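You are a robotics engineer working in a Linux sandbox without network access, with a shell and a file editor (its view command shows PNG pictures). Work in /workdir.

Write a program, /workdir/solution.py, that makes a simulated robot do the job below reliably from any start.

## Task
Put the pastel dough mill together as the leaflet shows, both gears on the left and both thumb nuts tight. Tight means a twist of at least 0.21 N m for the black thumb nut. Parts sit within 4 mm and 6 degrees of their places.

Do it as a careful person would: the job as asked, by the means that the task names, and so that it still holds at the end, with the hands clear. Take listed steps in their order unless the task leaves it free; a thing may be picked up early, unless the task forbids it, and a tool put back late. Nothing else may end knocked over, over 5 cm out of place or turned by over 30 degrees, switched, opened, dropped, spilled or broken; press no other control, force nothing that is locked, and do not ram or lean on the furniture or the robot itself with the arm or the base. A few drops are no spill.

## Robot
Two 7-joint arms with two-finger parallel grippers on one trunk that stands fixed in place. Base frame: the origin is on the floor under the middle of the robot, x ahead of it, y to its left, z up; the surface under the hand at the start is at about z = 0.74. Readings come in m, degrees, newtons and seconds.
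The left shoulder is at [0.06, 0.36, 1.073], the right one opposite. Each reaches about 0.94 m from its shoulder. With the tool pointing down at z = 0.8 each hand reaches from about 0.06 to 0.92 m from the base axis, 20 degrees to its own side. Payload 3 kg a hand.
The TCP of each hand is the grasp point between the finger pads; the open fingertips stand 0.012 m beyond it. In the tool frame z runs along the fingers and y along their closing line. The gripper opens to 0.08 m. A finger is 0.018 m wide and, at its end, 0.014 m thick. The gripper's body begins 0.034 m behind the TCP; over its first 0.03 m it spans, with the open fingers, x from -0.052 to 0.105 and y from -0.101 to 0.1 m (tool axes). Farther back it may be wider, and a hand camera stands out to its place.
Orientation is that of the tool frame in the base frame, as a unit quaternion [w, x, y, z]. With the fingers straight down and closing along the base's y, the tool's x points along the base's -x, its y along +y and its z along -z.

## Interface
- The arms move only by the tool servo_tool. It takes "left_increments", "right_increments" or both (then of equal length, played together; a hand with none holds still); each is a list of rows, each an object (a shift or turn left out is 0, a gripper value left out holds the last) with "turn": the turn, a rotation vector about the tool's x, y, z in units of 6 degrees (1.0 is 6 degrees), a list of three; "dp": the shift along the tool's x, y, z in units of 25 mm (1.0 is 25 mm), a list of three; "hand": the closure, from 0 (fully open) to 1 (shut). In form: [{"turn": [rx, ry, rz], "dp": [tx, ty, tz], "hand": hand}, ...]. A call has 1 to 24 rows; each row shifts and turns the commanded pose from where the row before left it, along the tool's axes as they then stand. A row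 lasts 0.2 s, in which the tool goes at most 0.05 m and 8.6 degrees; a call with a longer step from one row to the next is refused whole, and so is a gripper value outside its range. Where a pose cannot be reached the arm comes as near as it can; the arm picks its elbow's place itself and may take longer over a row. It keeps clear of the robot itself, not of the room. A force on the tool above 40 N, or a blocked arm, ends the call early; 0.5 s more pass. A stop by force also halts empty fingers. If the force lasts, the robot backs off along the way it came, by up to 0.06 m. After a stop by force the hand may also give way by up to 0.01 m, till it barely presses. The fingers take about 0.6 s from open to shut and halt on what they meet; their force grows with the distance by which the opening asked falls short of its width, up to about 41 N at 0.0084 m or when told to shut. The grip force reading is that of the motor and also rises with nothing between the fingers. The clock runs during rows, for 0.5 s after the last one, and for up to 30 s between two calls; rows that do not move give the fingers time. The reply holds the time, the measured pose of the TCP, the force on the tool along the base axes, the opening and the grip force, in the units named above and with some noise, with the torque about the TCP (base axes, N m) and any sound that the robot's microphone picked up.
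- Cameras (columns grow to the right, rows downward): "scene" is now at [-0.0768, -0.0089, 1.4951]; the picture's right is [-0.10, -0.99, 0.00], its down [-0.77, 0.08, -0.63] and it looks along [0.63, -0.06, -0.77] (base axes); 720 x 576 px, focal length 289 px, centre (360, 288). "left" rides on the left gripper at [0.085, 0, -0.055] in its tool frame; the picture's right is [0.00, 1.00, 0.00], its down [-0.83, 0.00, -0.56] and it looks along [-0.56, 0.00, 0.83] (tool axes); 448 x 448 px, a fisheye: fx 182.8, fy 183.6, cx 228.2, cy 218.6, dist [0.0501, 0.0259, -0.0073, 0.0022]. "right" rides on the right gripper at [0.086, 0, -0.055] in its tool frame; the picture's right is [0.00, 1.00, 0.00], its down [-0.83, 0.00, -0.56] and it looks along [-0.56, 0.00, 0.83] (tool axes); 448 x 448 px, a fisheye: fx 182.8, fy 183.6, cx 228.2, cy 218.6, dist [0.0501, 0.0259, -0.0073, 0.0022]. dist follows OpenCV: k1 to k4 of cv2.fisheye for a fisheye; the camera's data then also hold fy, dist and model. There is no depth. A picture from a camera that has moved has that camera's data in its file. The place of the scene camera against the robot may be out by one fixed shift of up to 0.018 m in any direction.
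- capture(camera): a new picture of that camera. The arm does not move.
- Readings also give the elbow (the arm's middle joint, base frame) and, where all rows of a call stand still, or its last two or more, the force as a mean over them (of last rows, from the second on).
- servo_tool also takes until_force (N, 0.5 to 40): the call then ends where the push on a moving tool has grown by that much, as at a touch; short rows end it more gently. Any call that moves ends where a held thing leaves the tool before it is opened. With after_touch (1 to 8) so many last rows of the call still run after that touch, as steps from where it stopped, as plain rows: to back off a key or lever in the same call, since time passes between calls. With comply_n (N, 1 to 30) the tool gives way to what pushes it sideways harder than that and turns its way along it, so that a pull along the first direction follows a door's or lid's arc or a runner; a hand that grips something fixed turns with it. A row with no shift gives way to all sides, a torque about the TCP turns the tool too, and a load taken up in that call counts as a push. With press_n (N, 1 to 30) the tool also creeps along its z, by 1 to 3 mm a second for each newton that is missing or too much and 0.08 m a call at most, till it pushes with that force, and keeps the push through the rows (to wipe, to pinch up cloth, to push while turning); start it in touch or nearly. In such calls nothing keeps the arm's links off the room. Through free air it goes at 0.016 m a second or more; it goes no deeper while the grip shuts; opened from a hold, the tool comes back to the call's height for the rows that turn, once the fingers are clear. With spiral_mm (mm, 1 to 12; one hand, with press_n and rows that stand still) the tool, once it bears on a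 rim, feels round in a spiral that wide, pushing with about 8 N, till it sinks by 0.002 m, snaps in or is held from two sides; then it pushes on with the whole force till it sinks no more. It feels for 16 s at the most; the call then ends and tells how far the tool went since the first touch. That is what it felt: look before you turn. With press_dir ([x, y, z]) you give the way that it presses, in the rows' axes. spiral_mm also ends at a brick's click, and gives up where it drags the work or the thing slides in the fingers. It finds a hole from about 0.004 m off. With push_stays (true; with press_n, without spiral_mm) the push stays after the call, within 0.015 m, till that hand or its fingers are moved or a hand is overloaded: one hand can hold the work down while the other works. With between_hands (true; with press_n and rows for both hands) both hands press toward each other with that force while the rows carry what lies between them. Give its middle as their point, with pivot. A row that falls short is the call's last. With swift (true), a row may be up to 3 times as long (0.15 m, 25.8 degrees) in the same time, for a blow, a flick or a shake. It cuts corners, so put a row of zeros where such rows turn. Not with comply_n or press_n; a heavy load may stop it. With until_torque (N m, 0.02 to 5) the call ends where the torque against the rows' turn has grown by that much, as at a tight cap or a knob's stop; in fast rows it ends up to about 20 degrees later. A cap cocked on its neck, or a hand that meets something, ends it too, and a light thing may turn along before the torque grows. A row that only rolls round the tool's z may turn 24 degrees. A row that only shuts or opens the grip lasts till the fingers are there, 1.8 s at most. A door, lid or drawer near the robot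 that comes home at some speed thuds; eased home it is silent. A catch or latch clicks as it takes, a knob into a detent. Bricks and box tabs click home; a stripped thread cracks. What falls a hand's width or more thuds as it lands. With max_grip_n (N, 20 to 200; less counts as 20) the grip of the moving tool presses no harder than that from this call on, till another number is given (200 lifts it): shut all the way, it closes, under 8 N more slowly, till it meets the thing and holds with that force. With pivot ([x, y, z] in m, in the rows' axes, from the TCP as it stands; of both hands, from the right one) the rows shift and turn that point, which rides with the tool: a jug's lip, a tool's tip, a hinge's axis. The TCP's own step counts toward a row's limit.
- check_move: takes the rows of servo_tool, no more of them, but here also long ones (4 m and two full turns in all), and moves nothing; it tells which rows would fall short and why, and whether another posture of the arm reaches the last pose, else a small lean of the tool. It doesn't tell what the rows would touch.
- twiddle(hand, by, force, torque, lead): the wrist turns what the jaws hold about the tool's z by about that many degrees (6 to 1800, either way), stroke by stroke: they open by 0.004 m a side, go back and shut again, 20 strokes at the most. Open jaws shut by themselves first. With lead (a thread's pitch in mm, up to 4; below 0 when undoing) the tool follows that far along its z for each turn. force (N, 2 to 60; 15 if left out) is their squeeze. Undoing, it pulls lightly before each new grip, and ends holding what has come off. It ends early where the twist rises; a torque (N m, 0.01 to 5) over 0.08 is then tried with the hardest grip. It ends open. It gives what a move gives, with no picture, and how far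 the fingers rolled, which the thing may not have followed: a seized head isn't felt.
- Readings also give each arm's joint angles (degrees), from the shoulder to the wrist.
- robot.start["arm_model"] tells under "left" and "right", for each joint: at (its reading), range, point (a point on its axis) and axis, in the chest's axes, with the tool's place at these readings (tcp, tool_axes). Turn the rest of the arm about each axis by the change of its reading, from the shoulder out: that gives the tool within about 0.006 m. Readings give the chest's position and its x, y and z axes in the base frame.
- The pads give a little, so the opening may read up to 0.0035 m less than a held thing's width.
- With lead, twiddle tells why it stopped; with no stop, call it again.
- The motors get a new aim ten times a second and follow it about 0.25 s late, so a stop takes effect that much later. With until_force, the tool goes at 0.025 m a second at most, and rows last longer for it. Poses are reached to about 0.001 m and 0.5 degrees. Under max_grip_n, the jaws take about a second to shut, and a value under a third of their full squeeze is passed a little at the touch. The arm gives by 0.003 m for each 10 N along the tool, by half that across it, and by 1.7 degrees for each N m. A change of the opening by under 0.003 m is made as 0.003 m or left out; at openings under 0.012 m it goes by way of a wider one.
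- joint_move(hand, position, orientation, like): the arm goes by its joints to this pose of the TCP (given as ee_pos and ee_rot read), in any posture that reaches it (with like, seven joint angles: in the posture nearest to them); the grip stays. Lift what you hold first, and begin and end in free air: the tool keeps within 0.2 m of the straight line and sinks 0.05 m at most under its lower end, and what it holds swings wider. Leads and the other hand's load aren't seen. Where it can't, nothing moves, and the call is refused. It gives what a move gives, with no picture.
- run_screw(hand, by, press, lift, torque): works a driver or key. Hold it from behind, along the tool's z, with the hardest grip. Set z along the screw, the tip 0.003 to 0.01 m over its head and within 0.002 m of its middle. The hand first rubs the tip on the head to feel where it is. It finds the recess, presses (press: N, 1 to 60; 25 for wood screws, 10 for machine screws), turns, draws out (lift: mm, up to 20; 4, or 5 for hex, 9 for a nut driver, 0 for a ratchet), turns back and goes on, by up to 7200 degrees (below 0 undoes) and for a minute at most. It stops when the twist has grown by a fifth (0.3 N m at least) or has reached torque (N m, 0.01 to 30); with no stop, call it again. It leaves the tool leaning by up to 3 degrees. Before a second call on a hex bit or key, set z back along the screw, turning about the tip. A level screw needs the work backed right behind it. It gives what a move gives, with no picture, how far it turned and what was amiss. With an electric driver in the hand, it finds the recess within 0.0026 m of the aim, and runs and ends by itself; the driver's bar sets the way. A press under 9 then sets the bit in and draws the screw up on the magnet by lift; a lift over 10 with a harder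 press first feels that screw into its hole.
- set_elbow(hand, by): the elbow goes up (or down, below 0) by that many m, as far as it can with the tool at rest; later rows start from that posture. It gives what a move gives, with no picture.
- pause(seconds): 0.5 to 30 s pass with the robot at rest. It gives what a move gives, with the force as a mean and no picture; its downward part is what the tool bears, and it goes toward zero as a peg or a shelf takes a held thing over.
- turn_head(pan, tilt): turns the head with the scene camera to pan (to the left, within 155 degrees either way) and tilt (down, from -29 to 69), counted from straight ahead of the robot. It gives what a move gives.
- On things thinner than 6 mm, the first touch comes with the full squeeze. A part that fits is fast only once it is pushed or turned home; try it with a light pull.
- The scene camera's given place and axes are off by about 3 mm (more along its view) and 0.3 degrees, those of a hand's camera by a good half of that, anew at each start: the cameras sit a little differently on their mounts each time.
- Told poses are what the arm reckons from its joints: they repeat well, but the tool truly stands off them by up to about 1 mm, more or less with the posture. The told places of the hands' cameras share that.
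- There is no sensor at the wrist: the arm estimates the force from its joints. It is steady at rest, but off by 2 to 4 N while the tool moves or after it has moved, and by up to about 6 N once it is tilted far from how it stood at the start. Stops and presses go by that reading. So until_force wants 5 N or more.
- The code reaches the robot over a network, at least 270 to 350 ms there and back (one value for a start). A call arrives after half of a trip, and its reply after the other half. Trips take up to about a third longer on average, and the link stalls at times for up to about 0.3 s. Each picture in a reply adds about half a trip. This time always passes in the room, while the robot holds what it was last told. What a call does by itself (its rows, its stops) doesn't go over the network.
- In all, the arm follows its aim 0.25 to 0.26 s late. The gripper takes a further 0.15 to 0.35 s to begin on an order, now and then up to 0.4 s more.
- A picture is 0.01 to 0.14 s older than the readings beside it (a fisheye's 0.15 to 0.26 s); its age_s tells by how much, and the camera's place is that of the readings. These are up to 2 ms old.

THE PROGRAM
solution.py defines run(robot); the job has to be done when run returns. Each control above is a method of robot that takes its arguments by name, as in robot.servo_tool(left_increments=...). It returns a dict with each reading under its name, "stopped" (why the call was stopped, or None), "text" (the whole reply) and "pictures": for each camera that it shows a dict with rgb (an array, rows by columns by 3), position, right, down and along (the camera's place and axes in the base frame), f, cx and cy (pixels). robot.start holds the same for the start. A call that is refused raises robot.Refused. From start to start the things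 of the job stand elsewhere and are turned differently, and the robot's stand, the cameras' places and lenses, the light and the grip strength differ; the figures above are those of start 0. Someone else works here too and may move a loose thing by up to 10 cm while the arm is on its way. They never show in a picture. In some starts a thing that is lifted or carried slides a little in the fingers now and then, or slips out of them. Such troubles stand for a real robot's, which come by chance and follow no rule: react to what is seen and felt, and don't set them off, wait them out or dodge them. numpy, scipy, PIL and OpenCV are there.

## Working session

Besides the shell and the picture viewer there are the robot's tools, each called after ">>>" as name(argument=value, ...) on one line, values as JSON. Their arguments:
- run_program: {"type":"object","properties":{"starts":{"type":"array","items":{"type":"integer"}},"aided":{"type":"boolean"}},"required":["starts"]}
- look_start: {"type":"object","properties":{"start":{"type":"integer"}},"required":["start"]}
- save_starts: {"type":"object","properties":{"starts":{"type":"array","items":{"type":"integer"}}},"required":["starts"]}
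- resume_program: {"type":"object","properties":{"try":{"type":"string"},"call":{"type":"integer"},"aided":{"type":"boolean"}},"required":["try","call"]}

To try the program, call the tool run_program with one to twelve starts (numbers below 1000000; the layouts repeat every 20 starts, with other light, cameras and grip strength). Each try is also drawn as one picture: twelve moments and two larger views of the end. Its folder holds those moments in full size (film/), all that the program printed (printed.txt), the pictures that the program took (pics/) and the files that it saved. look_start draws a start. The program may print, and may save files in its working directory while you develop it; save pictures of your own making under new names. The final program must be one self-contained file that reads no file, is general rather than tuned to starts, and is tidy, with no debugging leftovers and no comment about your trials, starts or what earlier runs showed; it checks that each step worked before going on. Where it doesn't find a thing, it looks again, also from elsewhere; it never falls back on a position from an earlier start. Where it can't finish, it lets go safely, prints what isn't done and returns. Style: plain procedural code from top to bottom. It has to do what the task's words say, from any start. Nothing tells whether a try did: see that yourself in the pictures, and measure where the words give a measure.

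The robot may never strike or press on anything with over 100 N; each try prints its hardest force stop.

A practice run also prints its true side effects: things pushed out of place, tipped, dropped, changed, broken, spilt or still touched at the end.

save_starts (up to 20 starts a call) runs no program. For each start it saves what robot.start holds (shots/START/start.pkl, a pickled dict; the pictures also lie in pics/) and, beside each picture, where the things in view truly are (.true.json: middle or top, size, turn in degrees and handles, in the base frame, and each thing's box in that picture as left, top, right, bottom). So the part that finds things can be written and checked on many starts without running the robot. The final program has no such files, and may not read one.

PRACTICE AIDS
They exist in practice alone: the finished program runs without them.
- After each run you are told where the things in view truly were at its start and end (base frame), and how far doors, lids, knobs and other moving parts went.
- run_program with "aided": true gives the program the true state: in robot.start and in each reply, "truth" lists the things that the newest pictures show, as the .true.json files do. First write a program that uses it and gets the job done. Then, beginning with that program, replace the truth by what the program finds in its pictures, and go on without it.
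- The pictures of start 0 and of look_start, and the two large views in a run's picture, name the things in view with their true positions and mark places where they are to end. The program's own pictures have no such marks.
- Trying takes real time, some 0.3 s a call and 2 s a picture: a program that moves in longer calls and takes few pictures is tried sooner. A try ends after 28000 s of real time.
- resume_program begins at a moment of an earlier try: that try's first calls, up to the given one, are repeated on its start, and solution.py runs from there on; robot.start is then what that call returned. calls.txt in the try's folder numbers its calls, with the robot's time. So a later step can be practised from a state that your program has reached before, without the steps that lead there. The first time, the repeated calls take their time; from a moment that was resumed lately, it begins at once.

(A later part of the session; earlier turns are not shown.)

```bash
cd /workdir && cat src/a_shapes.py src/b_pictures.py
```

```text
"""Puts the pastel dough mill together in the order of its leaflet.

Lengths are in mm and angles in degrees. Poses are 4 x 4 matrices in the robot's base frame, with z counted
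from the table top. Things are found by matching their shapes to the pictures of the two hand cameras.
"""
from contextlib import suppress
from functools import lru_cache
from itertools import product
from types import SimpleNamespace

import cv2
import numpy as np
from scipy.spatial.transform import Rotation

TABLE = np.array([0.0, 0.0, 740.0])
X, Y, Z = np.eye(3)
NUT_PITCH, FIRST_TURN, LAST_TURN = 1.25, 54, 45
TIGHT_TWIST, STOP_TWIST, NUT_GRIP = 0.21, 0.3, 30
S = SimpleNamespace()


# ---------------------------------------------------------------- poses

def shift(x=0.0, y=0.0, z=0.0):
    T = np.eye(4)
    T[:3, 3] = x, y, z
    return T


def turn(vector):
    """The turn about a vector by as many degrees as it is long."""
    T = np.eye(4)
    T[:3, :3] = cv2.Rodrigues(np.radians(np.array(vector, float)))[0]
    return T


def turn_of(T):
    return np.degrees(Rotation.from_matrix(T[:3, :3]).as_rotvec())


def inv(T):
    return np.linalg.inv(T)


def carry(T, points):
    return points @ T[:3, :3].T + T[:3, 3]


def norm(v):
    return np.linalg.norm(v, axis=-1)


def angle(a, b):
    return np.degrees(np.arccos(np.clip(a @ b / norm(a) / norm(b), -1, 1)))


DOWN = turn(180 * Y)


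# ---------------------------------------------------------------- shapes

GREEN, RED, GOLD, BLACK, PALE, WOOD, STEEL, BARE, HOLE, SPACE = range(10)
SIGNS = list(product((-1, 1), repeat=2))


def box(colour, xs, ys, zs):
    """A solid is (colour, the axis about which it is round, its low corner, its high corner)."""
    spans = np.array([sorted(s) if np.ndim(s) else (-s, s) for s in (xs, ys, zs)], float)
    return colour, None, spans[:, 0], spans[:, 1]


def rod(colour, axis, span, radius, centre=(0, 0)):
    spans = [(c - radius, c + radius) for c in centre]
    spans.insert(axis, span)
    return (colour, axis) + box(colour, *spans)[2:]


def block(colour, height, bridge):
    return ([box(colour, 6.5, 10.5, bridge)]
            + [box(colour, (6.5 * s, 12.5 * s), 10.5, (0, height)) for s in (-1, 1)]
            + [box(colour, (12.5 * s, 18 * s), (7.5 * t, 10.5 * t), (0, height)) for s, t in SIGNS])


def roller(end):
    return [rod(STEEL, 0, (-61, 61), 20), rod(STEEL, 0, (-90, end), 6), rod(BLACK, 0, (-99, -90), 20)]


SHAPES = {
    'frame': [box(GREEN, 62, 115, (0, 8)), box(GOLD, (-61, -57.5), 45, (8, 24))]
    + [box(GREEN, (13.5 * s, 31.5 * s), (68.5 * t, 81.5 * t), (8, 128)) for s, t in SIGNS]
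    + [box(GREEN, 13.5, (68.5 * s, 81.5 * s), (8, 40)) for s in (-1, 1)]
    + [box(SPACE, *spans, (8, 11)) for s in (-1, 1) for spans in (((29 * s, 31 * s), 58), (31, (56 * s, 58 * s)))]
    + [rod(STEEL, 2, (128, 144.5), 3.7, (-22 * s, 75 * s)) for s in (-1, 1)]
    + [rod(STEEL, 2, (8, 9), 3.6, (51.3 * s, 104.7 * t)) for s, t in SIGNS],
    'leaflet': [box(PALE, 210, (0, 298), (-1, 0))]
    + [box(SPACE, 212, (13 * k, 298 - 29 * k), (-25 * k - 25, -25 * k - 1)) for k in range(7)],
    'roller rest': [box(WOOD, (69 * s, 81 * s), 62, (0, 34)) for s in (-1, 1)]
    + [box(WOOD, 69, (32 * s, 48 * s), (0, 8)) for s in (-1, 1)]
    + [box(WOOD, (69 * s, 81 * s), (y * t, (y + 9) * t), (34, 43)) for s, t in SIGNS for y in (24, 47)],
    'plate rest': [box(WOOD, (34 * s, 46 * s), 40, (0, 14)) for s in (-1, 1)] + [box(WOOD, 34, 12, (0, 4))],
    'flour pan': [box(PALE, 55, 28, (0, 1))] + [box(PALE, 55, (25 * s, 28 * s), (1, 22)) for s in (-1, 1)]
    + [box(PALE, (52 * s, 55 * s), 25, (1, 22)) for s in (-1, 1)],
    'bottom bearing': block(GOLD, 22, (0, 15.5)),
    'spacer block': block(PALE, 42, (6.5, 35.5)),
    'top bearing': block(RED, 22, (6.5, 22)) + [rod(RED, 2, (22, 43), 7)],
    'plain roller': roller(87),
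    'hand wheel roller': roller(96) + [rod(RED, 0, (96, 103.5), 34.5), rod(SPACE, 0, (103.5, 134), 29)],
    'top plate': [box(GREEN, 92, 29, (0, 8))]
    + [rod(HOLE, 2, (0, 8), 8.7, (75 * s, 0)) for s in (-1, 1)]
    + [rod(HOLE, 2, (0, 8), 4.5, (75 * s, 22 * s)) for s in (-1, 1)],
    'thumb nut': [rod(BLACK, 2, (0, 12), 10.5), rod(BLACK, 2, (12, 25), 15.4), rod(HOLE, 2, (0, 25), 4)],
}
ROLLERS = ('plain roller', 'hand wheel roller')
BLOCKS = ('bottom bearing', 'spacer block', 'top bearing')
PALM = [box(SPACE, 22, 101.5, (-70, -34)), box(SPACE, 32, 104, (-105, -70)), box(SPACE, (-52, -22), 16, (-80, -34))]
WRIST = [box(SPACE, (77, 108), 12, (-80, -60)), box(SPACE, (84, 103), 12, (-60, -50)),
         box(SPACE, (30, 77), 4, (-97, -71)), rod(SPACE, 2, (-130, -100), 46), rod(SPACE, 2, (-260, -130), 56)]
WRIST_JOINT = rod(SPACE, 1, (-60, 130), 52, (88, -207))


def fingers(opening):
    steps = ((0, 14, 12, -6), (0, 20, -6, -16), (4, 27, -16, -34))
    return [box(SPACE, 9, ((opening / 2 + a) * s, (opening / 2 + b) * s), (z0, z1))
            for a, b, z0, z1 in steps for s in (-1, 1)]


def seen_solids(kind):
    return [s for s in SHAPES[kind] if s[0] < HOLE]


def inside(solids, points):
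    found = np.zeros(len(points), bool)
    for _, axis, lo, hi in solids:
        u = (2 * points - lo - hi) / (hi - lo)
        found |= (np.abs(u).max(1) < 1) & (axis is None or (u * u).sum(1) - u[:, axis] ** 2 < 1)
    return found


def crossing(solid, start, way, slack=0.0):
    """At which multiples of way the lines from start enter and leave a solid."""
    _, axis, lo, hi = solid
    half = ((hi - lo) / 2 - slack).astype(way.dtype)
    start = (start - (lo + hi) / 2).astype(way.dtype)
    enter, leave = -np.inf, np.inf
    for k in range(3) if axis is None else (axis,):
        rate = 1 / (way[..., k] + 1e-9)
        middle, reach = -start[..., k] * rate, half[k] * np.abs(rate)
        enter, leave = np.maximum(enter, middle - reach), np.minimum(leave, middle + reach)
    if axis is not None:
        i, j = (axis + 1) % 3, (axis + 2) % 3
        square = way[..., i] ** 2 + way[..., j] ** 2 + 1e-12
        middle = -(start[..., i] * way[..., i] + start[..., j] * way[..., j]) / square
        gap = middle ** 2 - (start[..., i] ** 2 + start[..., j] ** 2 - half[i] ** 2) / square
        reach = np.sign(gap) * np.sqrt(np.abs(gap))
        enter, leave = np.maximum(enter, middle - reach), np.minimum(leave, middle + reach)
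    return enter, leave


def skin(solid, step):
    """Points all over the surface of a solid."""
    _, axis, lo, hi = solid
    lines = [np.linspace(-1, 1, int(np.ceil(size / step)) + 1) for size in hi - lo]
    u = np.vstack([np.stack(np.meshgrid(*[(-1, 1) if i == k else lines[i] for i in range(3)]), -1).reshape(-1, 3)
                   for k in range(3)])
    if axis is not None:
        across = np.arange(3) != axis
        u[:, across] /= np.maximum(norm(u[:, across]), 1)[:, None]
    return (lo + hi) / 2 + np.unique(u, axis=0) * (hi - lo) / 2


@lru_cache(None)
def cloud(kind, step):
    return np.vstack([skin(s, step * (3 if kind == 'leaflet' else 1)) for s in SHAPES[kind] if s[0] != HOLE])


@lru_cache(None)
def middle(kind):
    points = np.vstack([s[2:] for s in seen_solids(kind)])
    return (points.min(0) + points.max(0)) / 2


@lru_cache(None)
def extent(kind):
    return norm(np.ptp(np.vstack([s[2:] for s in seen_solids(kind)]), axis=0))


@lru_cache(None)
def creases(kind):
    """Points 1 mm apart along the sharp edges of a shape, each with the direction of its edge."""
    found = []
    for colour, axis, lo, hi in SHAPES[kind]:
        for k in () if colour == SPACE else range(3) if axis is None else (axis,):
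            way, a, b = np.roll(np.eye(3), -k, 0)
            centre, half = (lo + hi) / 2, (hi - lo) / 2
            if axis is None:
                for s, t in SIGNS:
                    points = centre + half * (s * a + t * b) + np.outer(np.arange(0.7 - half[k], half[k] - 0.5), way)
                    filled = sum(inside(seen_solids(kind), points + 0.15 * (i * a + j * b)) for i, j in SIGNS)
                    found += [np.r_[p, way] for p in points[filled % 2 == 1]]
            else:
                radius = half @ a
                for s, t in product((-1, 1), np.arange(0, 2 * np.pi, 1 / radius)):
                    out = np.cos(t) * a + np.sin(t) * b
                    point = centre + s * half * way + radius * out
                    if colour != HOLE or s > 0 or kind == 'thumb nut':
                        found.append(np.r_[point, np.cross(way, out)])
    return np.array(found)


def outline(kind, eye, stride):
    """The edge points of a shape that an eye sees, with their directions, in the shape's own frame."""
    found = [creases(kind)[::stride]]
    for _, axis, lo, hi in seen_solids(kind):
        if axis is not None:
            way, a, b = np.roll(np.eye(3), -axis, 0)
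            centre, half = (lo + hi) / 2, (hi - lo) / 2
            u, v = (eye - centre) @ a, (eye - centre) @ b
            along = np.outer(np.arange(0.7 - half[axis], half[axis] - 0.5, stride), way)
            for s in (-1, 1):
                t = np.arctan2(v, u) + s * np.arccos(min(1, half @ a / np.hypot(u, v)))
                points = centre + along + half @ a * (np.cos(t) * a + np.sin(t) * b)
                found.append(np.c_[points, np.tile(way, (len(points), 1))])
    found = np.vstack(found)
    clear = np.ones(len(found), bool)
    for solid in seen_solids(kind):
        enter, leave = crossing(solid, found[:, :3], eye - found[:, :3], 0.08)
        clear &= leave <= np.maximum(enter, 0)
    return found[clear, :3], found[clear, 3:]


# ---------------------------------------------------------------- pictures

FAR = 1e4


def grid(centre, reach, step, heights=(0,)):
    lines = [np.arange(c - r, c + r + 1e-6, step) for c, r in zip(centre, np.broadcast_to(reach, 2))]
    return np.stack(np.meshgrid(*lines, heights), -1).reshape(-1, 3).astype(float)


def bend(lens, theta):
    return theta * np.polyval(np.r_[lens['dist'][::-1], 1].astype(theta.dtype), theta * theta)


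def pixel_rays(lens):
    rows, cols = np.indices(lens['rgb'].shape[:2])
    x, y = (cols - lens['cx']) / lens['f'], (rows - lens['cy']) / lens['fy']
    radius = np.hypot(x, y) + 1e-9
    thetas = np.linspace(0, 1.6, 800)
    theta = np.interp(radius, bend(lens, thetas), thetas)
    return np.dstack([np.sin(theta) * x / radius, np.sin(theta) * y / radius, np.cos(theta)]).astype(np.float32)


def camera(view):
    return view['tool'] @ S.mount[view['hand']]


def project(view, points):
    """The pixels of points and their distances from the camera."""
    lens = view['lens']
    q = carry(inv(camera(view)).astype(points.dtype), points)
    radius = np.hypot(q[..., 0], q[..., 1]) + 1e-6
    scale = bend(lens, np.minimum(np.arctan2(radius, q[..., 2]), 1.6)) / radius
    pixels = np.stack([lens['f'] * scale * q[..., 0] + lens['cx'], lens['fy'] * scale * q[..., 1] + lens['cy']], -1)
    return pixels, np.hypot(radius, q[..., 2])


def lookup(image, pixels):
    cols = np.clip(pixels[..., 0] + 0.5, 0, image.shape[1] - 1).astype(np.int32)
    rows = np.clip(pixels[..., 1] + 0.5, 0, image.shape[0] - 1).astype(np.int32)
    return image[rows, cols]


def render(view, solids, T):
    """For each pixel the distance to the solids at pose T, and their colour there."""
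    depth = np.full(view['rays'].shape[:2], FAR, np.float32)
    colours = np.full(depth.shape, -1, np.int8)
    eye = inv(T) @ camera(view)
    lattice = np.array(list(product(np.linspace(0, 1, 4), repeat=3)))
    for solid in solids:
        pixels = project(view, carry(T, solid[2] + lattice * (solid[3] - solid[2])))[0]
        pad = 2 + 0.05 * np.ptp(pixels, axis=0)
        (x0, y0), (x1, y1) = np.maximum([pixels.min(0) - pad, pixels.max(0) + pad], 0).astype(int)
        window = np.s_[y0:y1, x0:x1]
        enter, leave = crossing(solid, eye[:3, 3], view['rays'][window] @ eye[:3, :3].T.astype(np.float32))
        hit = (enter < leave) & (enter > 0) & (enter < depth[window])
        depth[window][hit], colours[window][hit] = enter[hit], solid[0]
    return depth, colours


def grow(image, pixels):
    return cv2.dilate(image, cv2.getStructuringElement(cv2.MORPH_ELLIPSE, (2 * pixels + 1,) * 2))


def band(value, *corners):
    """Rises from 0 to 1 between the first two corners, and falls again between the last two."""
    return np.interp(value, corners, (0, 1, 1, 0)).astype(np.float32)


def colour_maps(view):
    """How much each pixel looks like each colour, judged against the table top as this camera sees it."""
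    tone = np.log(cv2.GaussianBlur(view['rgb'], (0, 0), 0.5) + 6)
    if view['hand'] not in S.table_tone:
        pixels, distance = project(view, grid((550, 0), (170, 520), 10))
        S.table_tone[view['hand']] = np.median(lookup(tone, pixels)[distance < lookup(view['free'], pixels)], axis=0)
    tone -= S.table_tone[view['hand']]
    tone = np.dstack([tone.mean(2), tone[..., 0] - tone[..., 1], tone[..., 1] - tone[..., 2]])
    near_table = (tone[..., 0] > -0.6) & (np.abs(tone[..., 1]) < 0.06) & (np.abs(tone[..., 2]) < 0.065)
    sums = np.dstack([tone, np.ones_like(tone[..., 0])]) * (near_table & (view['free'] == FAR))[..., None]
    sums = cv2.resize(cv2.GaussianBlur(sums[::4, ::4], (0, 0), 6), tone.shape[1::-1])
    light, red, yellow = np.moveaxis(tone - sums[..., :3] / (sums[..., 3:] + 0.03), -1, 0)
    grey = band(red, -0.22, -0.12, 0.08, 0.18)
    bare = band(red, -0.08, -0.04, 0.04, 0.08) * band(yellow, -0.06, -0.03, 0.05, 0.1)
    bare *= band(light, -0.7, -0.4, 0.2, 0.4)
    return np.dstack([
        band(red, -9, -8, -0.26, -0.12),
        band(red, 0.3, 0.48, 8, 9),
        band(yellow, 0.25, 0.4, 8, 9) * band(red, -0.15, 0, 0.4, 0.55),
        band(light, -9, -8, -0.6, -0.3) * grey * band(yellow + 0.15 * light, -9, -8, -0.13, -0.07),
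        band(yellow, -9, -8, -0.06, -0.02) * grey * band(light, -1.0, -0.6, 8, 9),
        band(red, 0.05, 0.12, 0.3, 0.42) * band(yellow, 0.03, 0.1, 0.36, 0.5),
        1 - bare,
        bare])


def told_pose(picture):
    T = shift(*(np.array(picture['position']) * 1000 - TABLE))
    T[:3, :3] = Rotation.from_matrix(np.c_[picture['right'], picture['down'], picture['along']]).as_matrix()
    return T


def make_view(hand, picture, tool, opening):
    """A picture with the pose of its hand, with how far each pixel sees past that hand, and with its colours."""
    if hand not in S.rays:
        S.rays[hand] = pixel_rays(picture)
    rgb = cv2.GaussianBlur(picture['rgb'].astype(np.float32), (0, 0), 0.5)
    view = dict(hand=hand, lens=picture, tool=tool, rays=S.rays[hand], rgb=rgb)
    depth = render(view, PALM + fingers(opening), tool)[0]
    depth[view['rays'][..., 2] < 0.43] = depth[[0, -1]] = depth[:, [0, -1]] = 0
    view['free'] = -grow(-depth, 3)
    view['colours'] = colour_maps(view)
    return view


def among(views, things):
    """Copies of the views in which these things hide what is behind them and account for their own colours."""
    views = [dict(view, free=view['free'].copy(), colours=view['colours'].copy()) for view in views]
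    for view, thing in product(views, things):
        depth, colours = render(view, seen_solids(thing.kind), thing.pose)
        view['free'] = np.minimum(view['free'], -grow(-depth, 1))
        for colour in np.unique(colours[depth < FAR]):
            view['colours'][grow((colours == colour).astype(np.uint8), 2) > 0, colour] = np.nan
        depth = np.minimum(depth, render(view, [s for s in SHAPES[thing.kind] if s[0] == SPACE], thing.pose)[0])
        rows, cols = np.nonzero(grow((depth < FAR).astype(np.uint8), 2))
        shiny = (PALE, BLACK) * (thing.kind in ('flour pan',) + ROLLERS)
        taken = range(BARE) if thing.kind == 'leaflet' else (STEEL,) + shiny
        view['colours'][rows[:, None], cols[:, None], taken] = np.nan
    return views


def agreement(views, points, colours):
    """How well the views show these colours at these points; where they hardly show a point, a third."""
    total = weight = 0
    for view in views:
        pixels, distance = project(view, points.astype(np.float32))
        cols, rows = np.moveaxis(np.clip(pixels + 0.5, 0, len(view['free']) - 1).astype(np.int32), -1, 0)
        value = view['colours'][rows, cols, colours]
        share = ((distance < view['free'][rows, cols] + 3) & (value >= 0)) / distance ** 2
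        total, weight = total + share * np.nan_to_num(value), weight + share
    return (total + 1e-6 / 3) / (weight + 1e-6)


def find_table(views):
    """The outline of the table top."""
    spots = grid((600, 0), (500, 800), 5)
    bare = agreement(views, spots, BARE).reshape(321, 201) > 0.65
    bare = cv2.morphologyEx(bare.astype(np.uint8), cv2.MORPH_OPEN, np.ones((5, 5)))
    _, patches, sizes, _ = cv2.connectedComponentsWithStats(bare)
    large = (patches > 0) & (sizes[patches, cv2.CC_STAT_AREA] > 1500)
    return cv2.approxPolyDP(cv2.convexHull(spots[large.ravel(), :2].astype(np.float32)), 4, True)[:, 0]


def on_table(points, margin=0.0):
    sides = np.roll(S.table, -1, 0) - S.table
    inward = sides[:, ::-1] * (-1, 1) / norm(sides)[:, None]
    return (points[..., :2] @ inward.T - (S.table * inward).sum(1)).min(-1) > margin


def blank_surroundings(view):
    """Takes the colours of floor and walls out of a view."""
    eye = camera(view)
    ways = view['rays'] @ eye[:3, :3].T
    off = ~on_table(eye[:3, 3] + ways * (eye[2, 3] / np.maximum(-ways[..., 2:], 1e-3)), 3)
    return dict(view, colours=np.where(off[..., None], np.nan, view['colours']))
```

```bash
cd /workdir && cat src/c_matching.py
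```

```text
# ---------------------------------------------------------------- matching shapes to pictures

LOOSE = (20, 20, 20, 20, 20, 20)
LEVEL = (20, 20, 0.5, 0.02, 0.02, 20)
FLAT = (20, 20, 0.05, 0.02, 0.02, 20)


def edge_points(view, kind, T):
    """The edge points of a shape in a view: places, pixels, normals, and pixels per mm along the normals."""
    eye = camera(view)[:3, 3]
    stride = max(1.5 * norm(eye - carry(T, middle(kind))) / view['lens']['f'], len(creases(kind)) / 1500, 1)
    points, ways = outline(kind, carry(inv(T), eye), round(stride))
    points, ways = carry(T, points), ways @ T[:3, :3].T
    pixels, distance = project(view, points)
    seen = distance < lookup(view['free'], pixels) + 1
    points, ways, pixels = points[seen], ways[seen], pixels[seen]
    slopes = (project(view, points[:, None] + 0.1 * np.eye(3))[0] - pixels[:, None]) * 10
    along = np.einsum('nk,nkd->nd', ways, slopes)
    normals = along[:, ::-1] * (-1, 1) / (norm(along)[:, None] + 1e-9)
    return points, pixels, normals, np.einsum('nkd,nd->nk', slopes, normals)


def edge_profiles(view, pixels, normals, reach):
    """Steps along the normals, and at each step how steep an edge of the picture lies there and just where."""
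    steps = np.arange(-reach - 0.75, reach + 0.76, 0.25)
    profile = np.zeros((len(pixels), len(steps), 3), np.float32)
    for aside in (-0.7, 0.7) if len(pixels) else ():
        at = (pixels + aside * normals[:, ::-1] * (-1, 1))[:, None] + steps[:, None] * normals[:, None]
        profile += cv2.remap(view['rgb'], at.astype(np.float32), None, cv2.INTER_CUBIC) / 2
    slope = norm(profile[:, 4:] - profile[:, :-4])
    before, here, after = slope[:, :-2], slope[:, 1:-1], slope[:, 2:]
    between = np.clip(0.5 * (before - after) / np.minimum(before + after - 2 * here, -1e-6), -1, 1)
    return here * ((here >= before) & (here > after)), steps[3:-3] + 0.25 * between


def clarity(slope):
    return np.clip((slope - 2.5) / 7, 0, 1)


def nearest_edges(view, pixels, normals, reach):
    """How far along each normal the picture has an edge, and how clear that edge is, from 0 to 1."""
    slopes, offsets = edge_profiles(view, pixels, normals, reach)
    best = np.arange(len(pixels)), (np.sqrt(slopes) * np.exp(-0.5 * (offsets / (0.6 * reach)) ** 2)).argmax(1)
    return offsets[best], clarity(slopes[best])


def edge_matches(view, pixels, normals):
    offset, clear = nearest_edges(view, pixels, normals, 1.5)
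    return clear * np.exp(-(offset / 0.8) ** 2)


def pixel_rates(points, slopes, about):
    """How far edge points move in the picture for each mm along and each degree about the axes of a pose."""
    return np.c_[slopes @ about[:3, :3], np.radians(np.cross(points - about[:3, 3], slopes) @ about[:3, :3])]


def nudged(T, step, about):
    return about @ shift(*step[:3]) @ turn(step[3:6]) @ inv(about) @ T


def spun(T, centre, yaw):
    return nudged(T, yaw * np.eye(6)[5], shift(*centre))


def sweep(kind, T, views, spans, about=None):
    """Tries all small moves within spans, along and about the axes of about. Takes the one that meets most edges."""
    about = shift(*carry(T, middle(kind))) if about is None else about
    moves = np.array(list(product(*[np.linspace(-span, span, 15) if span else [0] for span in spans])), np.float32)
    merit = -norm(moves / (np.array(spans) + 1e-9))
    for view in views:
        points, pixels, normals, slopes = (a[::1 + len(a) // 300] for a in edge_points(view, kind, T))
        if len(points) > 10:
            offsets = moves @ pixel_rates(points, slopes, about).T.astype(np.float32)
            reach = min(np.ceil(np.abs(offsets).max()) + 2, 30)
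            edges = np.sqrt(np.clip(edge_profiles(view, pixels, normals, reach)[0] - 2.5, 0, 25) / 25)
            edges = cv2.filter2D(edges, -1, np.exp(-np.linspace(-2, 2, 17) ** 2 * 150 / (50 + reach ** 2))[None])
            columns = np.clip((offsets + reach) * 4 + 0.5, 0, edges.shape[1] - 1).astype(np.int32)
            merit = merit + np.minimum(edges, 1)[np.arange(len(points)), columns].sum(1)
    return nudged(T, moves[merit.argmax()].astype(float), about)


def fit(kind, T, views, spread, reaches=(3, 2, 1.5, 1.5), about=None, mounts=False):
    """Moves a shape till its edges lie on those in the views. spread tells how far it may shift along and turn
    about the axes of the pose about. With mounts, the cameras' seats on the hands are corrected too."""
    about = shift(*carry(T, middle(kind))) if about is None else about
    firmness = 1 / np.r_[spread, [2, 2, 2, 0.3, 0.3, 0.3] * 2] ** 2
    moved = np.zeros(18)
    for reach in reaches:
        matrix, pull = np.diag(firmness), -firmness * moved
        for view in views:
            points, pixels, normals, slopes = edge_points(view, kind, T)
            offset, clear = nearest_edges(view, pixels, normals, reach)
            seat = -pixel_rates(points, slopes, camera(view)) * mounts
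            left = view['hand'] == 'left'
            rates = np.c_[pixel_rates(points, slopes, about), seat * left, seat * (not left)]
            weighted = rates.T * clear / (1 + (offset / (0.3 * reach)) ** 2)
            matrix, pull = matrix + weighted @ rates, pull + weighted @ offset
        step = np.linalg.solve(matrix, pull)
        moved += step
        T = nudged(T, step, about)
        for hand, k in (('left', 6), ('right', 12)) if mounts else ():
            S.mount[hand] = S.mount[hand] @ shift(*step[k:k + 3]) @ turn(step[k + 3:k + 6])
    return T


def grades(kind, T, views):
    """How well a shape at T matches the views, each from 0 to 1: its colours, its edges, the edges seen on it."""
    sums = np.zeros((4, 2))
    for view in views:
        depth, colours = render(view, seen_solids(kind), T)
        x, y, w, h = cv2.boundingRect((depth < view['free']).astype(np.uint8))
        if w < 2 or h < 2:
            continue
        corner = np.maximum((x - 5, y - 5), 0)
        window = np.s_[corner[1]:y + h + 5, corner[0]:x + w + 5]
        depth, colours, free, maps = depth[window], colours[window], view['free'][window], view['colours'][window]
        for colour in np.unique(colours[depth < free]):
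            mask = ((depth < free) & (colours == colour)).astype(np.uint8)
            rim = (grow(mask, 4) > grow(mask, 1)) & (depth == FAR) & (free > grow(depth * mask, 4))
            for k, values in enumerate((maps[..., colour][mask > 0], maps[..., colour][rim])):
                sums[k] += np.array([np.nansum(values), np.sum(values >= 0)]) * (0.1 if colour == STEEL else 1)
        _, pixels, normals, _ = edge_points(view, kind, T)
        sums[2] += np.sum(edge_matches(view, pixels, normals)), len(pixels)
        drawn = np.zeros(depth.shape, np.uint8)
        drawn[tuple(lookup(np.dstack(np.indices(depth.shape)), pixels - corner).T)] = 1
        slope = np.hypot(*[norm(cv2.Sobel(view['rgb'][window], -1, i, 1 - i)) / 8 for i in (0, 1)])
        slope = np.clip(slope - 2.5, 0, 12) * grow((depth < free).astype(np.uint8), 1)
        sums[3] += np.sum(slope * cv2.dilate(drawn, np.ones((3, 3)))), np.sum(slope)
    on, around, edges, explained = sums[:, 0] / (sums[:, 1] + (20, 5, 10, 200))
    return np.array([on - around, edges, explained])


def grade(kind, T, views):
    return grades(kind, T, views) @ (0.4, 0.45, 0.15)


@lru_cache(None)
def marks(kind):
    """Some points just under the surface of a shape for each of its colours, the most telling colour first."""
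    if kind == 'leaflet':
        foot = np.r_[np.linspace(-204, 204, 16), [-204, 204] * 4][:, None] * X
        return {PALE: foot + 5 * Y, BARE: np.r_[foot[:16] + (0, -10, 8), foot[16:] * 1.09]}
    found = {}
    for colour, axis, lo, hi in sorted(seen_solids(kind), key=lambda solid: solid[0]):
        inset = np.minimum((hi - lo) * 0.3, 2)
        found.setdefault(colour, []).append(skin((colour, axis, lo + inset, hi - inset), 3))
    chosen = {}
    for colour, groups in found.items():
        points = np.vstack(groups)
        gaps, chosen[colour] = norm(points - points.mean(0)), []
        for _ in range(48 // len(found)):
            chosen[colour].append(points[gaps.argmax()])
            gaps = np.minimum(gaps, norm(points - chosen[colour][-1]))
    return {colour: np.array(points) for colour, points in chosen.items()}


def resting(kind, T):
    """The pose T moved up or down till the shape stands on the table."""
    return shift(z=-carry(T, cloud(kind, 4.0))[:, 2].min()) @ T


@lru_cache(None)
def ways_to_lie(kind, fallen):
    """The poses in which a thing can lie, apart from its yaw and its place on the table."""
    on_end, on_side, on_head = turn(90 * Y), turn(90 * X), turn(180 * Y)
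    turns = {'bottom bearing': [on_end, on_side, on_head],
             'spacer block': [on_end, on_side],
             'top bearing': [on_end, on_side, turn(125 * Y), turn(100 * X), on_head],
             'thumb nut': [on_side, turn(68 * X), on_head],
             'flour pan': [on_end, on_side, on_head]}.get(kind, []) * fallen
    if kind == 'leaflet':
        return [shift(z=5) @ turn(61 * X)]
    return [resting(kind, T) for T in [turn(-4.3 * (kind == 'hand wheel roller') * Y)] + turns]


def ways_to_be_propped(kind, fallen):
    """The poses in which a long part can lie on its rest, or with one end or one side on something."""
    heights = {'top plate': [14], 'plain roller': [40], 'hand wheel roller': [40]}.get(kind, [])
    tilts = {'top plate': [7 * Y, 14 * X], 'flour pan': [10 * Y, 22 * Y, 14 * X, 28 * X, 44 * X]}.get(kind, [])
    tilts += [7 * Y, -11 * Y, 16 * Y, -20 * Y] * (kind in ROLLERS)
    return [shift(z=height) for height in heights] + [resting(kind, turn(tilt)) for tilt in tilts * fallen]


def colour_merit(kind, views, poses):
    """For an array of poses, how well the colours in the views agree with a shape there."""
    groups = marks(kind)
    points = np.vstack(list(groups.values()))
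    placed = points @ np.swapaxes(poses[..., :3, :3], -1, -2) + poses[..., None, :3, 3]
    seen = agreement(views, placed, np.repeat(list(groups), len(points) // len(groups)))
    return seen.reshape(seen.shape[:-1] + (len(groups), -1)).mean(-1).prod(-1)


def climb(kind, views, T, size):
    """Slides and turns a shape to where its colours agree best."""
    for step in (12, 8, 6, 4, 4, 3, 2, 2, 1, 1)[3 * (size < 100):]:
        centre = shift(*carry(T, middle(kind)))
        turned = [centre @ turn(yaw * step * 60 / size * Z) @ inv(centre) @ T for yaw in (0, -1, 1, -2, 2)]
        poses = np.array([shift(x * step, y * step) @ A for x, y, A in product((0, -1, 1), (0, -1, 1), turned)])
        T = poses[colour_merit(kind, views, poses).argmax()]
    return T


def guesses(kind, views, spots, fallen, count):
    """The likeliest poses of a thing by its colours alone. spots are places on which it may lie."""
    colour, anchor = next((c, (p.min(0) + p.max(0)) / 2) for c, p in marks(kind).items())
    size = extent(kind)
    yaws = {'frame': np.arange(-24, 25, 4), 'leaflet': np.arange(-130, -49, 5)}
    yaws = yaws.get(kind, np.arange(0, 360, 6 if size > 100 else 20))
    found = []
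    for lying in ways_to_lie(kind, fallen) + ways_to_be_propped(kind, fallen):
        lying = shift(*-carry(lying, anchor)[:2]) @ lying
        likely = agreement(views, spots + carry(lying, anchor), colour)
        if kind == 'leaflet':
            likely *= agreement(views, spots - 20 * X, BARE) > 0.5
        places = spots[likely > max(0.35, 0.5 * likely.max())]
        if not len(places):
            continue
        places = places[np.random.default_rng(0).permutation(len(places))[:1000 if kind == 'frame' else 250]]
        poses = np.array([shift(*place) for place in places])[:, None] @ [turn(yaw * Z) @ lying for yaw in yaws]
        poses, kept = poses.reshape(-1, 4, 4), []
        for T in poses[np.argsort(-colour_merit(kind, views, poses))[:200]]:
            if len(kept) < count and all(apart(kind, T, other) > 0.15 * size for other in kept):
                kept.append(T)
        found += [climb(kind, views, T, size) for T in kept]
    merits = [colour_merit(kind, views, T) for T in found]
    return [T for T, merit in zip(found, merits) if merit > 0.7 * max(merits)]


def alike(kind):
    """The turns of a shape that leave it as it was."""
    if kind == 'thumb nut':
        return [turn(yaw * Z) for yaw in range(0, 360, 15)]
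    if kind in ('frame', 'leaflet') + ROLLERS:
        return [np.eye(4)]
    turns = [np.eye(4), turn(180 * Z)]
    return turns + [T @ shift(z=42) @ turn(180 * X) for T in turns if kind == 'spacer block']


def apart(kind, A, B):
    """How far the points of a shape at pose A lie from their like at pose B."""
    points = np.vstack(list(marks(kind).values()))
    if kind in ROLLERS:
        points = points * X
    return min(norm(carry(A @ T, points) - carry(B, points)).max() for T in alike(kind))


def settle(kind, T, views):
    """Fits a shape that lies on something level, from up to some mm off."""
    T = sweep(kind, T, views, (9, 9, 0, 0, 0, min(20, 1200 / extent(kind))))
    return fit(kind, T, views, FLAT)


def best_match(kind, poses, views):
    """The grade and the pose of the best fit that starts from one of these poses."""
    if not poses:
        return 0, None
    T = max([settle(kind, T, views) for T in poses], key=lambda T: grade(kind, T, views))
    if kind == 'frame':
        return grade(kind, T, views), T
    level = fit(kind, T, views, LEVEL, (1.5, 1.5))
    tipped = fit(kind, T, views, LOOSE, (4, 3, 2, 2, 1.5, 1.5))
    if grade(kind, tipped, views) > grade(kind, level, views) + (0 if kind in ROLLERS else 0.05):
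        level = tipped
    return grade(kind, level, views), level


def leaning_match(kind, T, views):
    """The grade and the pose of the best fit near T, for a part that may lean on something at any slant."""
    mark, spread = grade(kind, T, views), np.repeat([min(extent(kind) / 15, 6), min(1200 / extent(kind), 15)], 3)
    for step in np.random.default_rng(len(views)).normal(0, spread, (80, 6)):
        pose = fit(kind, nudged(T, step, shift(*carry(T, middle(kind)))), views, LOOSE, (8, 6, 4, 3, 2, 1.5))
        mark, T = max((mark, T), (grade(kind, pose, views), pose), key=lambda match: match[0])
    return mark, T


def floor_evidence(T, views):
    """Above 0 if the edges of the pan's floor show where its pose T would have them, below 0 if they don't."""
    total = 0
    for view in views:
        points, pixels, normals, _ = edge_points(view, 'flour pan', T)
        floor = (np.abs(carry(inv(T), points) - Z) < (53, 26, 0.2)).all(1)
        total += np.sum(edge_matches(view, pixels[floor], normals[floor]) - 0.36)
    return total


def right_way_round(kind, T, views):
    """The pan has much the same outline whichever way it faces, so its floor has to tell."""
    if kind != 'flour pan' or not S.mishap:
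        return T
    poses = T, fit(kind, T @ shift(z=22) @ turn(180 * X), views, LOOSE)
    return max(poses, key=lambda pose: floor_evidence(pose, views))
```

```bash
cd /workdir && cat src/e_moving.py src/f_stock.py
```

```text
# ---------------------------------------------------------------- moving the arms

SIDE = {'left': 1, 'right': -1}
OTHER = {'left': 'right', 'right': 'left'}
MAP_CORNER, MAP_CELL, MAP_SIZE = np.array([0.0, -900.0]), 1.5, (800, 1200)
MOST_STRAIN, UTMOST_STRAIN = 5, 8


class Setback(Exception):
    """A step did not go as planned."""


def tool(hand):
    T = shift(*(np.array(S.read[hand + '_ee_pos']) * 1000 - TABLE))
    T[:3, :3] = Rotation.from_quat(np.roll(S.read[hand + '_ee_rot'], -1)).as_matrix()
    return T


def opening(hand):
    return S.read[hand + '_width'] * 1000


def call(name, **arguments):
    """Calls one of the robot's controls, keeps its readings and notices when the held part is gone."""
    try:
        reply = getattr(S.robot, name)(**arguments)
    except S.robot.Refused as refusal:
        raise Setback('a call was refused: %s' % refusal)
    S.read.update(reply)
    part = S.held
    if part and ('left the tool' in (reply.get('stopped') or '') or opening(part.hand) < part.width - 5):
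        part.pose, S.held, S.mishap = tool(part.hand) @ part.grip, None, True
        S.missing.append(part)
        raise Setback('the %s slipped out of the fingers' % part.kind)
    return reply


def look(hand):
    return make_view(hand, call('capture', camera=hand)['pictures'][hand], tool(hand), opening(hand))


def set_opening(hand, width, **options):
    """Opens or shuts the fingers. Tells whether that went without a stop."""
    S.shut[hand] = width == 0
    rows = [{'hand': float(np.clip(1 - width / 80, 0, 1))}]
    return not call('servo_tool', **{hand + '_increments': rows}, **options)['stopped']


def rows_through(poses):
    steps = [inv(A) @ B for A, B in zip(poses, poses[1:])]
    return [{'dp': (T[:3, 3] / 25).tolist(), 'turn': (turn_of(T) / 6).tolist()} for T in steps]


def line(A, B, stride, swing):
    """Poses from A to B, at most stride mm and swing degrees apart."""
    way, spin = B[:3, 3] - A[:3, 3], turn_of(inv(A) @ B)
    count = max(1, int(np.ceil(max(norm(way) / stride, norm(spin) / swing))))
    return [shift(*way * k / count) @ A @ turn(spin * k / count) for k in range(1, count + 1)]


def follow(hand, poses, **options):
    """Takes the hand through the poses. Tells whether it got to the last one."""
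    poses = [tool(hand)] + poses
    for k in range(0, len(poses) - 1, 24):
        stopped = call('servo_tool', **{hand + '_increments': rows_through(poses[k:k + 25])}, **options)['stopped']
        miss = inv(poses[k:k + 25][-1]) @ tool(hand)
        if stopped or norm(miss[:3, 3]) > 10 or norm(turn_of(miss)) > 3:
            return False
    return True


def ease(hand, goal, stride=5.0):
    """Moves straight and slowly, and stops at a touch. Tells whether the hand got there."""
    return follow(hand, line(tool(hand), goal, stride, 2), until_force=9)


def map_cells(points):
    cells = np.clip((points[..., :2] - MAP_CORNER) / MAP_CELL, 0, np.array(MAP_SIZE) - 1).astype(np.int32)
    return cells[..., 0], cells[..., 1]


def height_map(things, margin):
    """The height of the highest thing within margin of each place on the table."""
    heights = np.zeros(MAP_SIZE, np.float32)
    for thing in things:
        points = carry(thing.pose, cloud(thing.kind, 2.0))
        np.maximum.at(heights, map_cells(points), points[:, 2] + 12 * (thing.kind == 'leaflet'))
    return grow(heights, max(1, round(margin / MAP_CELL)))


def headroom(heights, points):
    return (points[:, 2] - heights[map_cells(points)]).min()


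@lru_cache(None)
def hand_points(width):
    return np.vstack([skin(solid, 4) for solid in fingers(width)] + [skin(solid, 6) for solid in PALM + WRIST[:3]]
                     + [skin(solid, 12) for solid in WRIST[3:]])


@lru_cache(None)
def joint_points(play):
    return np.vstack([carry(turn(swivel * Z), skin(WRIST_JOINT, 13)) for swivel in range(-play, play + 1, 30)])


def arm_points(hand, T, width):
    """Points all over the hand at pose T and on the wrist joint behind it. That joint stands toward the elbow,
    with some play, as the arm picks the elbow's place itself."""
    wrist = carry(T, -207 * Z)
    back = np.r_[0.55 * ((60, 360 * SIDE[hand]) - wrist[:2]), 500 - wrist[2]] @ T[:3, :3]
    joint = T @ turn(np.degrees(np.arctan2(back[1], back[0])) * Z)
    return np.vstack([carry(T, hand_points(round(width))), carry(joint, joint_points(30 if T[2, 2] < -0.88 else 60))])


def polar(hand, T):
    """A tool pose as distance and bearing from the shoulder, roll from the middle of its range, height and lean."""
    x, y = T[:2, 3] - (60, 360 * SIDE[hand])
    bearing = np.degrees(np.arctan2(y, x))
    axis = np.array([T[1, 2], -T[0, 2], 0])
    lean = axis / (norm(axis) + 1e-12) * angle(-Z, T[:3, 2])
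    level = turn(-lean) @ T
    roll = np.degrees(np.arctan2(-level[1, 0], -level[0, 0])) - bearing + 45 * SIDE[hand]
    return np.r_[np.hypot(x, y), bearing, (roll + 180) % 360 - 180, T[2, 3], lean[:2]]


def from_polar(hand, radius, bearing, roll, z, lean_x=0.0, lean_y=0.0):
    x, y = radius * np.cos(np.radians(bearing)), radius * np.sin(np.radians(bearing))
    yaw = bearing + roll - 45 * SIDE[hand]
    return shift(60 + x, 360 * SIDE[hand] + y, z) @ turn((lean_x, lean_y, 0)) @ turn(yaw * Z) @ DOWN


def strain(hand, T):
    """How awkward a tool pose is for an arm: too far out, too close in, too far across the body, too near the end
    of the wrist's roll, or like one on the way to which the arm was held up."""
    radius, bearing, roll = polar(hand, T @ shift(z=-207))[:3]
    excess = np.array([radius - 690, 400 - radius, -bearing * SIDE[hand] - 55, abs(roll) - 120]) / (40, 45, 10, 16)
    barred = any(arm == hand and norm(B[:2, 3] - T[:2, 3]) < 90 and np.trace(B[:3, :3].T @ T[:3, :3]) > 2.5
                 for arm, B in S.barred)
    return np.sum(np.maximum(excess, 0) ** 2) + UTMOST_STRAIN * barred


def arc(hand, A, B, stride, swing):
    """Poses from A to B that swing round the shoulder and keep the wrist within its range."""
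    a, b = polar(hand, A), polar(hand, B)
    d = b - a
    length = norm(np.r_[d[0], np.radians(d[1]) * max(a[0], b[0]), d[3]])
    count = max(1, int(np.ceil(max(length / stride, np.hypot(d[1] + d[2], norm(d[4:])) / swing))))
    return [from_polar(hand, *(a + d * k / count)) for k in range(1, count + 1)]


def paced(poses, stride, swing):
    """Rows along a finely divided path, which speed up and slow down gently and let the arm come to rest."""
    fine = [poses[0]] + [T for A, B in zip(poses, poses[1:]) for T in line(A, B, 1.5, 0.5)]
    work = np.cumsum([0] + [max(norm(B[:3, 3] - A[:3, 3]) / stride, norm(turn_of(inv(A) @ B)) / swing)
                            for A, B in zip(fine, fine[1:])])
    pace = np.ones(int(np.ceil(work[-1])) + 1)
    pace[[0, -1]] = 0.5
    marks = np.searchsorted(work, np.cumsum(pace) / pace.sum() * work[-1] - 1e-9)
    return [fine[min(k, len(fine) - 1)] for k in marks] + [fine[-1]] * 3


def travel(hand, goal):
    """Takes the hand over everything on the way, to a pose or to a safe height above it. A load goes so high that
    the fingers would pass over it if it fell."""
    load = S.held if S.held and S.held.hand == hand else None
    heights = np.maximum(height_map(S.things, 14), 0 if load else 70)
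    path = [tool(hand)] + arc(hand, tool(hand), goal, 10, 5)
    need = []
    for T in path:
        points = arm_points(hand, T, opening(hand))
        if load:
            fall = shift(z=-24 if load.kind in ROLLERS else -12)
            points = np.vstack([points, carry(fall @ T @ load.grip, cloud(load.kind, 4.0))])
        need.append(max(T[2, 3] + 16 - headroom(heights, points), 0 if load else T[2, 3]))
    order = np.arange(len(need))
    need = np.minimum(np.maximum.accumulate(need), np.maximum.accumulate(need[::-1])[::-1])
    need[0] = max(need[0], path[0][2, 3])
    need = (need - 14 * np.maximum(np.abs(order - order[:, None]) - 1, 0)).max(1)
    route = [path[0]] + [shift(z=z - T[2, 3]) @ T for z, T in zip(need, path)]
    if not follow(hand, paced(route, *((22, 6) if load else (38, 7.8)))):
        S.barred.append((hand, goal))
        raise Setback('the %s arm was held up on its way' % hand)


def within_reach(hand, poses):
    """Whether the arm can go through these poses in turn."""
    poses = [tool(hand)] + poses
    path = poses[:1] + [T for A, B in zip(poses, poses[1:]) for T in arc(hand, A, B, 250, 70)]
    try:
        return 'every row is in reach' in S.robot.check_move(**{hand + '_increments': rows_through(path)})['text']
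    except S.robot.Refused:
        return False


def park(hand):
    goal = shift(400, 620 * SIDE[hand], 350) @ DOWN
    if norm(tool(hand)[:3, 3] - goal[:3, 3]) > 30:
        travel(hand, goal)


def untwist(hand):
    """Brings an arm whose elbow has wandered far round back into a posture like its first."""
    if abs(S.read[hand + '_joint angles'][2]) > 55:
        park(hand)
        pose = dict(position=S.read[hand + '_ee_pos'], orientation=S.read[hand + '_ee_rot'])
        with suppress(Setback):
            call('joint_move', hand=hand, like=S.robot.start[hand + '_joint angles'], **pose)


def look_from(hand, T):
    park(OTHER[hand])
    travel(hand, T)
    return look(hand)


# ---------------------------------------------------------------- keeping track of things

STOCK = ['top plate', 'hand wheel roller', 'plain roller', 'roller rest', 'flour pan'] + [
    kind for kind in ('thumb nut', 'top bearing', 'bottom bearing', 'spacer block') for _ in range(2)]
FIXTURES = ('frame', 'leaflet', 'plate rest', 'roller rest')
LOOKOUTS = (('left', 420, 300), ('left', 680, 300), ('left', 680, 0),
            ('right', 680, -300), ('right', 420, -300), ('right', 420, 0))


def new_thing(kind, pose=None):
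    return SimpleNamespace(kind=kind, pose=pose, seated=False, moves=0, losses=0)


def without(things, thing):
    return [other for other in things if other is not thing]


def all_of(kind):
    """The things of a kind that lie about."""
    return [thing for thing in S.things if thing.kind == kind and not thing.seated]


def gap(thing, other):
    a, b = (carry(each.pose, cloud(each.kind, 12.0))[:, :2] for each in (thing, other))
    return norm(a[:, None] - b).min()


def nut_on_its_side(thing):
    return thing.kind == 'thumb nut' and abs(thing.pose[2, 2]) < 0.95


def pass_mark(kind):
    return {'frame': 0.56, 'thumb nut': 0.5, 'top bearing': 0.5, 'bottom bearing': 0.5}.get(kind, 0.42)


def allowance(thing):
    """A thing that was lost and found again may be hard to see, so a lower grade will do for it."""
    return 0.09 * min(thing.losses, 2)


def survey(yaw):
    """Views of the whole table."""
    return [look_from(hand, shift(x, y, 310) @ turn(-yaw * SIDE[hand] * Z) @ DOWN) for hand, x, y in LOOKOUTS]


def nearer_hand(place):
    return min(SIDE, key=lambda hand: abs(polar(hand, shift(*place) @ DOWN)[0] - 540))


def look_round(hand, place, height):
    """Views of a place from three sides."""
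    radius, bearing = polar(hand, shift(*place) @ DOWN)[:2]
    rolls = np.array([110, 0, -110]) * np.copysign(1, polar(hand, tool(hand))[2])
    return [look_from(hand, from_polar(hand, np.clip(radius, 400, 720), bearing, roll, height)) for roll in rolls]


def table_spots():
    spots = grid((600, 0), (500, 800), 4)
    return spots[on_table(spots, 12)]


def find_leaflet(views):
    """Gives how well the best guess for the leaflet behind the frame agrees with the views, and that guess."""
    views, spots = among(views, [S.frame]), table_spots()
    poses = guesses('leaflet', views, spots[spots[:, 0] > S.frame.pose[0, 3]], False, 3)
    return max([(0, None)] + [(colour_merit('leaflet', views, T), T) for T in poses], key=lambda guess: guess[0])


def find_workplace():
    """Finds the table, the frame and the leaflet, and checks the hand cameras against the frame. Gives the views."""
    views, frame = [], S.frame
    for yaw in (0, 70):
        views += survey(yaw)
        S.table = find_table(views)
        near = [blank_surroundings(view) for view in views]
        mark, frame.pose = best_match('frame', guesses('frame', near, grid((550, 0), 220, 5), False, 3), near)
        merit, leaflet = find_leaflet(views) if mark > pass_mark('frame') else (0, None)
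        if merit > 0.8:
            break
    if mark <= pass_mark('frame'):
        raise Setback('the frame is nowhere to be seen')
    S.things = [frame] + [new_thing('leaflet', leaflet)] * bool(merit > 0.5)
    for hand in ('right', 'left'):
        for x, y, z, yaw in ((-30, 0, 230, 0), (0, 10, 190, -100), (10, -20, 210, 60)):
            views.append(look_from(hand, frame.pose @ shift(x, y * SIDE[hand], z) @ turn(yaw * SIDE[hand] * Z) @ DOWN))
    frame.pose = fit('frame', frame.pose, views, FLAT, (8, 6, 4, 3, 2))
    frame.pose = fit('frame', frame.pose, views, FLAT, (8, 6, 4, 3, 2, 2, 1.5, 1.5, 1.5), mounts=True)
    return views


def in_sight(thing, views):
    points = carry(thing.pose, np.vstack(list(marks(thing.kind).values())))
    sights = [(view['free'], *project(view, points)) for view in views]
    return any(np.mean(distance < np.minimum(lookup(free, pixels), 330)) > 0.8 for free, pixels, distance in sights)


def lose(thing):
    thing.losses += 1
    S.things = without(S.things, thing)
    S.missing.append(thing)


def recheck(views, target=None):
    """Fits the target and the loose things in sight anew. Those that are no longer there go missing."""
    all_there = True
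    for thing in S.things:
        if thing.seated or thing.kind in FIXTURES or not (thing is target or in_sight(thing, views)):
            continue
        between = among(views, without(S.things, thing))
        if thing is target or in_sight(thing, between):
            centre = carry(thing.pose, middle(thing.kind))
            yaws = (0, 36, -36, 72, -72) if thing.kind in BLOCKS or nut_on_its_side(thing) else (0,)
            mark, pose = best_match(thing.kind, [spun(thing.pose, centre, yaw) for yaw in yaws], between)
            if mark > pass_mark(thing.kind) - allowance(thing):
                thing.pose = pose
            else:
                lose(thing)
                all_there = False
    return all_there


def search(views):
    """Looks for the missing things in these views."""
    views = among([blank_surroundings(view) for view in views], S.things)
    spots = table_spots()
    spots = spots[height_map(all_of('leaflet'), 8)[map_cells(spots)] == 0]
    if S.mishap:
        tops = spots + height_map(S.things, 0)[map_cells(spots)][:, None] * Z
        spots = np.vstack([spots, tops[tops[:, 2] > 0]])
    for thing in sorted(S.missing, key=lambda thing: STOCK.index(thing.kind)):
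        poses = guesses(thing.kind, views, spots, S.mishap, 3) + [thing.pose] * (thing.pose is not None)
        mark, pose = best_match(thing.kind, poses, views)
        if S.mishap and pass_mark(thing.kind) - 0.12 < mark < 0.6:
            leaning = leaning_match(thing.kind, pose, views)
            if leaning[0] > max(mark, pass_mark(thing.kind)) + 0.05:
                mark, pose = leaning
        if mark > pass_mark(thing.kind):
            thing.pose, found = right_way_round(thing.kind, pose, views), [thing]
            if thing.kind == 'top plate' and abs(pose[2, 3] - 14) < 2 and not all_of('plate rest'):
                found.append(new_thing('plate rest', shift(z=-14) @ pose))
            S.missing, S.things, views = without(S.missing, thing), S.things + found, among(views, found)


def take_stock():
    """Looks for the missing things: round where they were last, then all over the table."""
    for thing in S.missing:
        if thing.pose is not None and any(thing is other for other in S.missing):
            place = carry(thing.pose, middle(thing.kind))
            views = look_round(nearer_hand(place), place, 190)
            recheck(views)
            search(views)
    for yaw in (70, 0):
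        if any(thing.kind not in FIXTURES for thing in S.missing):
            views = survey(yaw)
            recheck(views)
            search(views)
```

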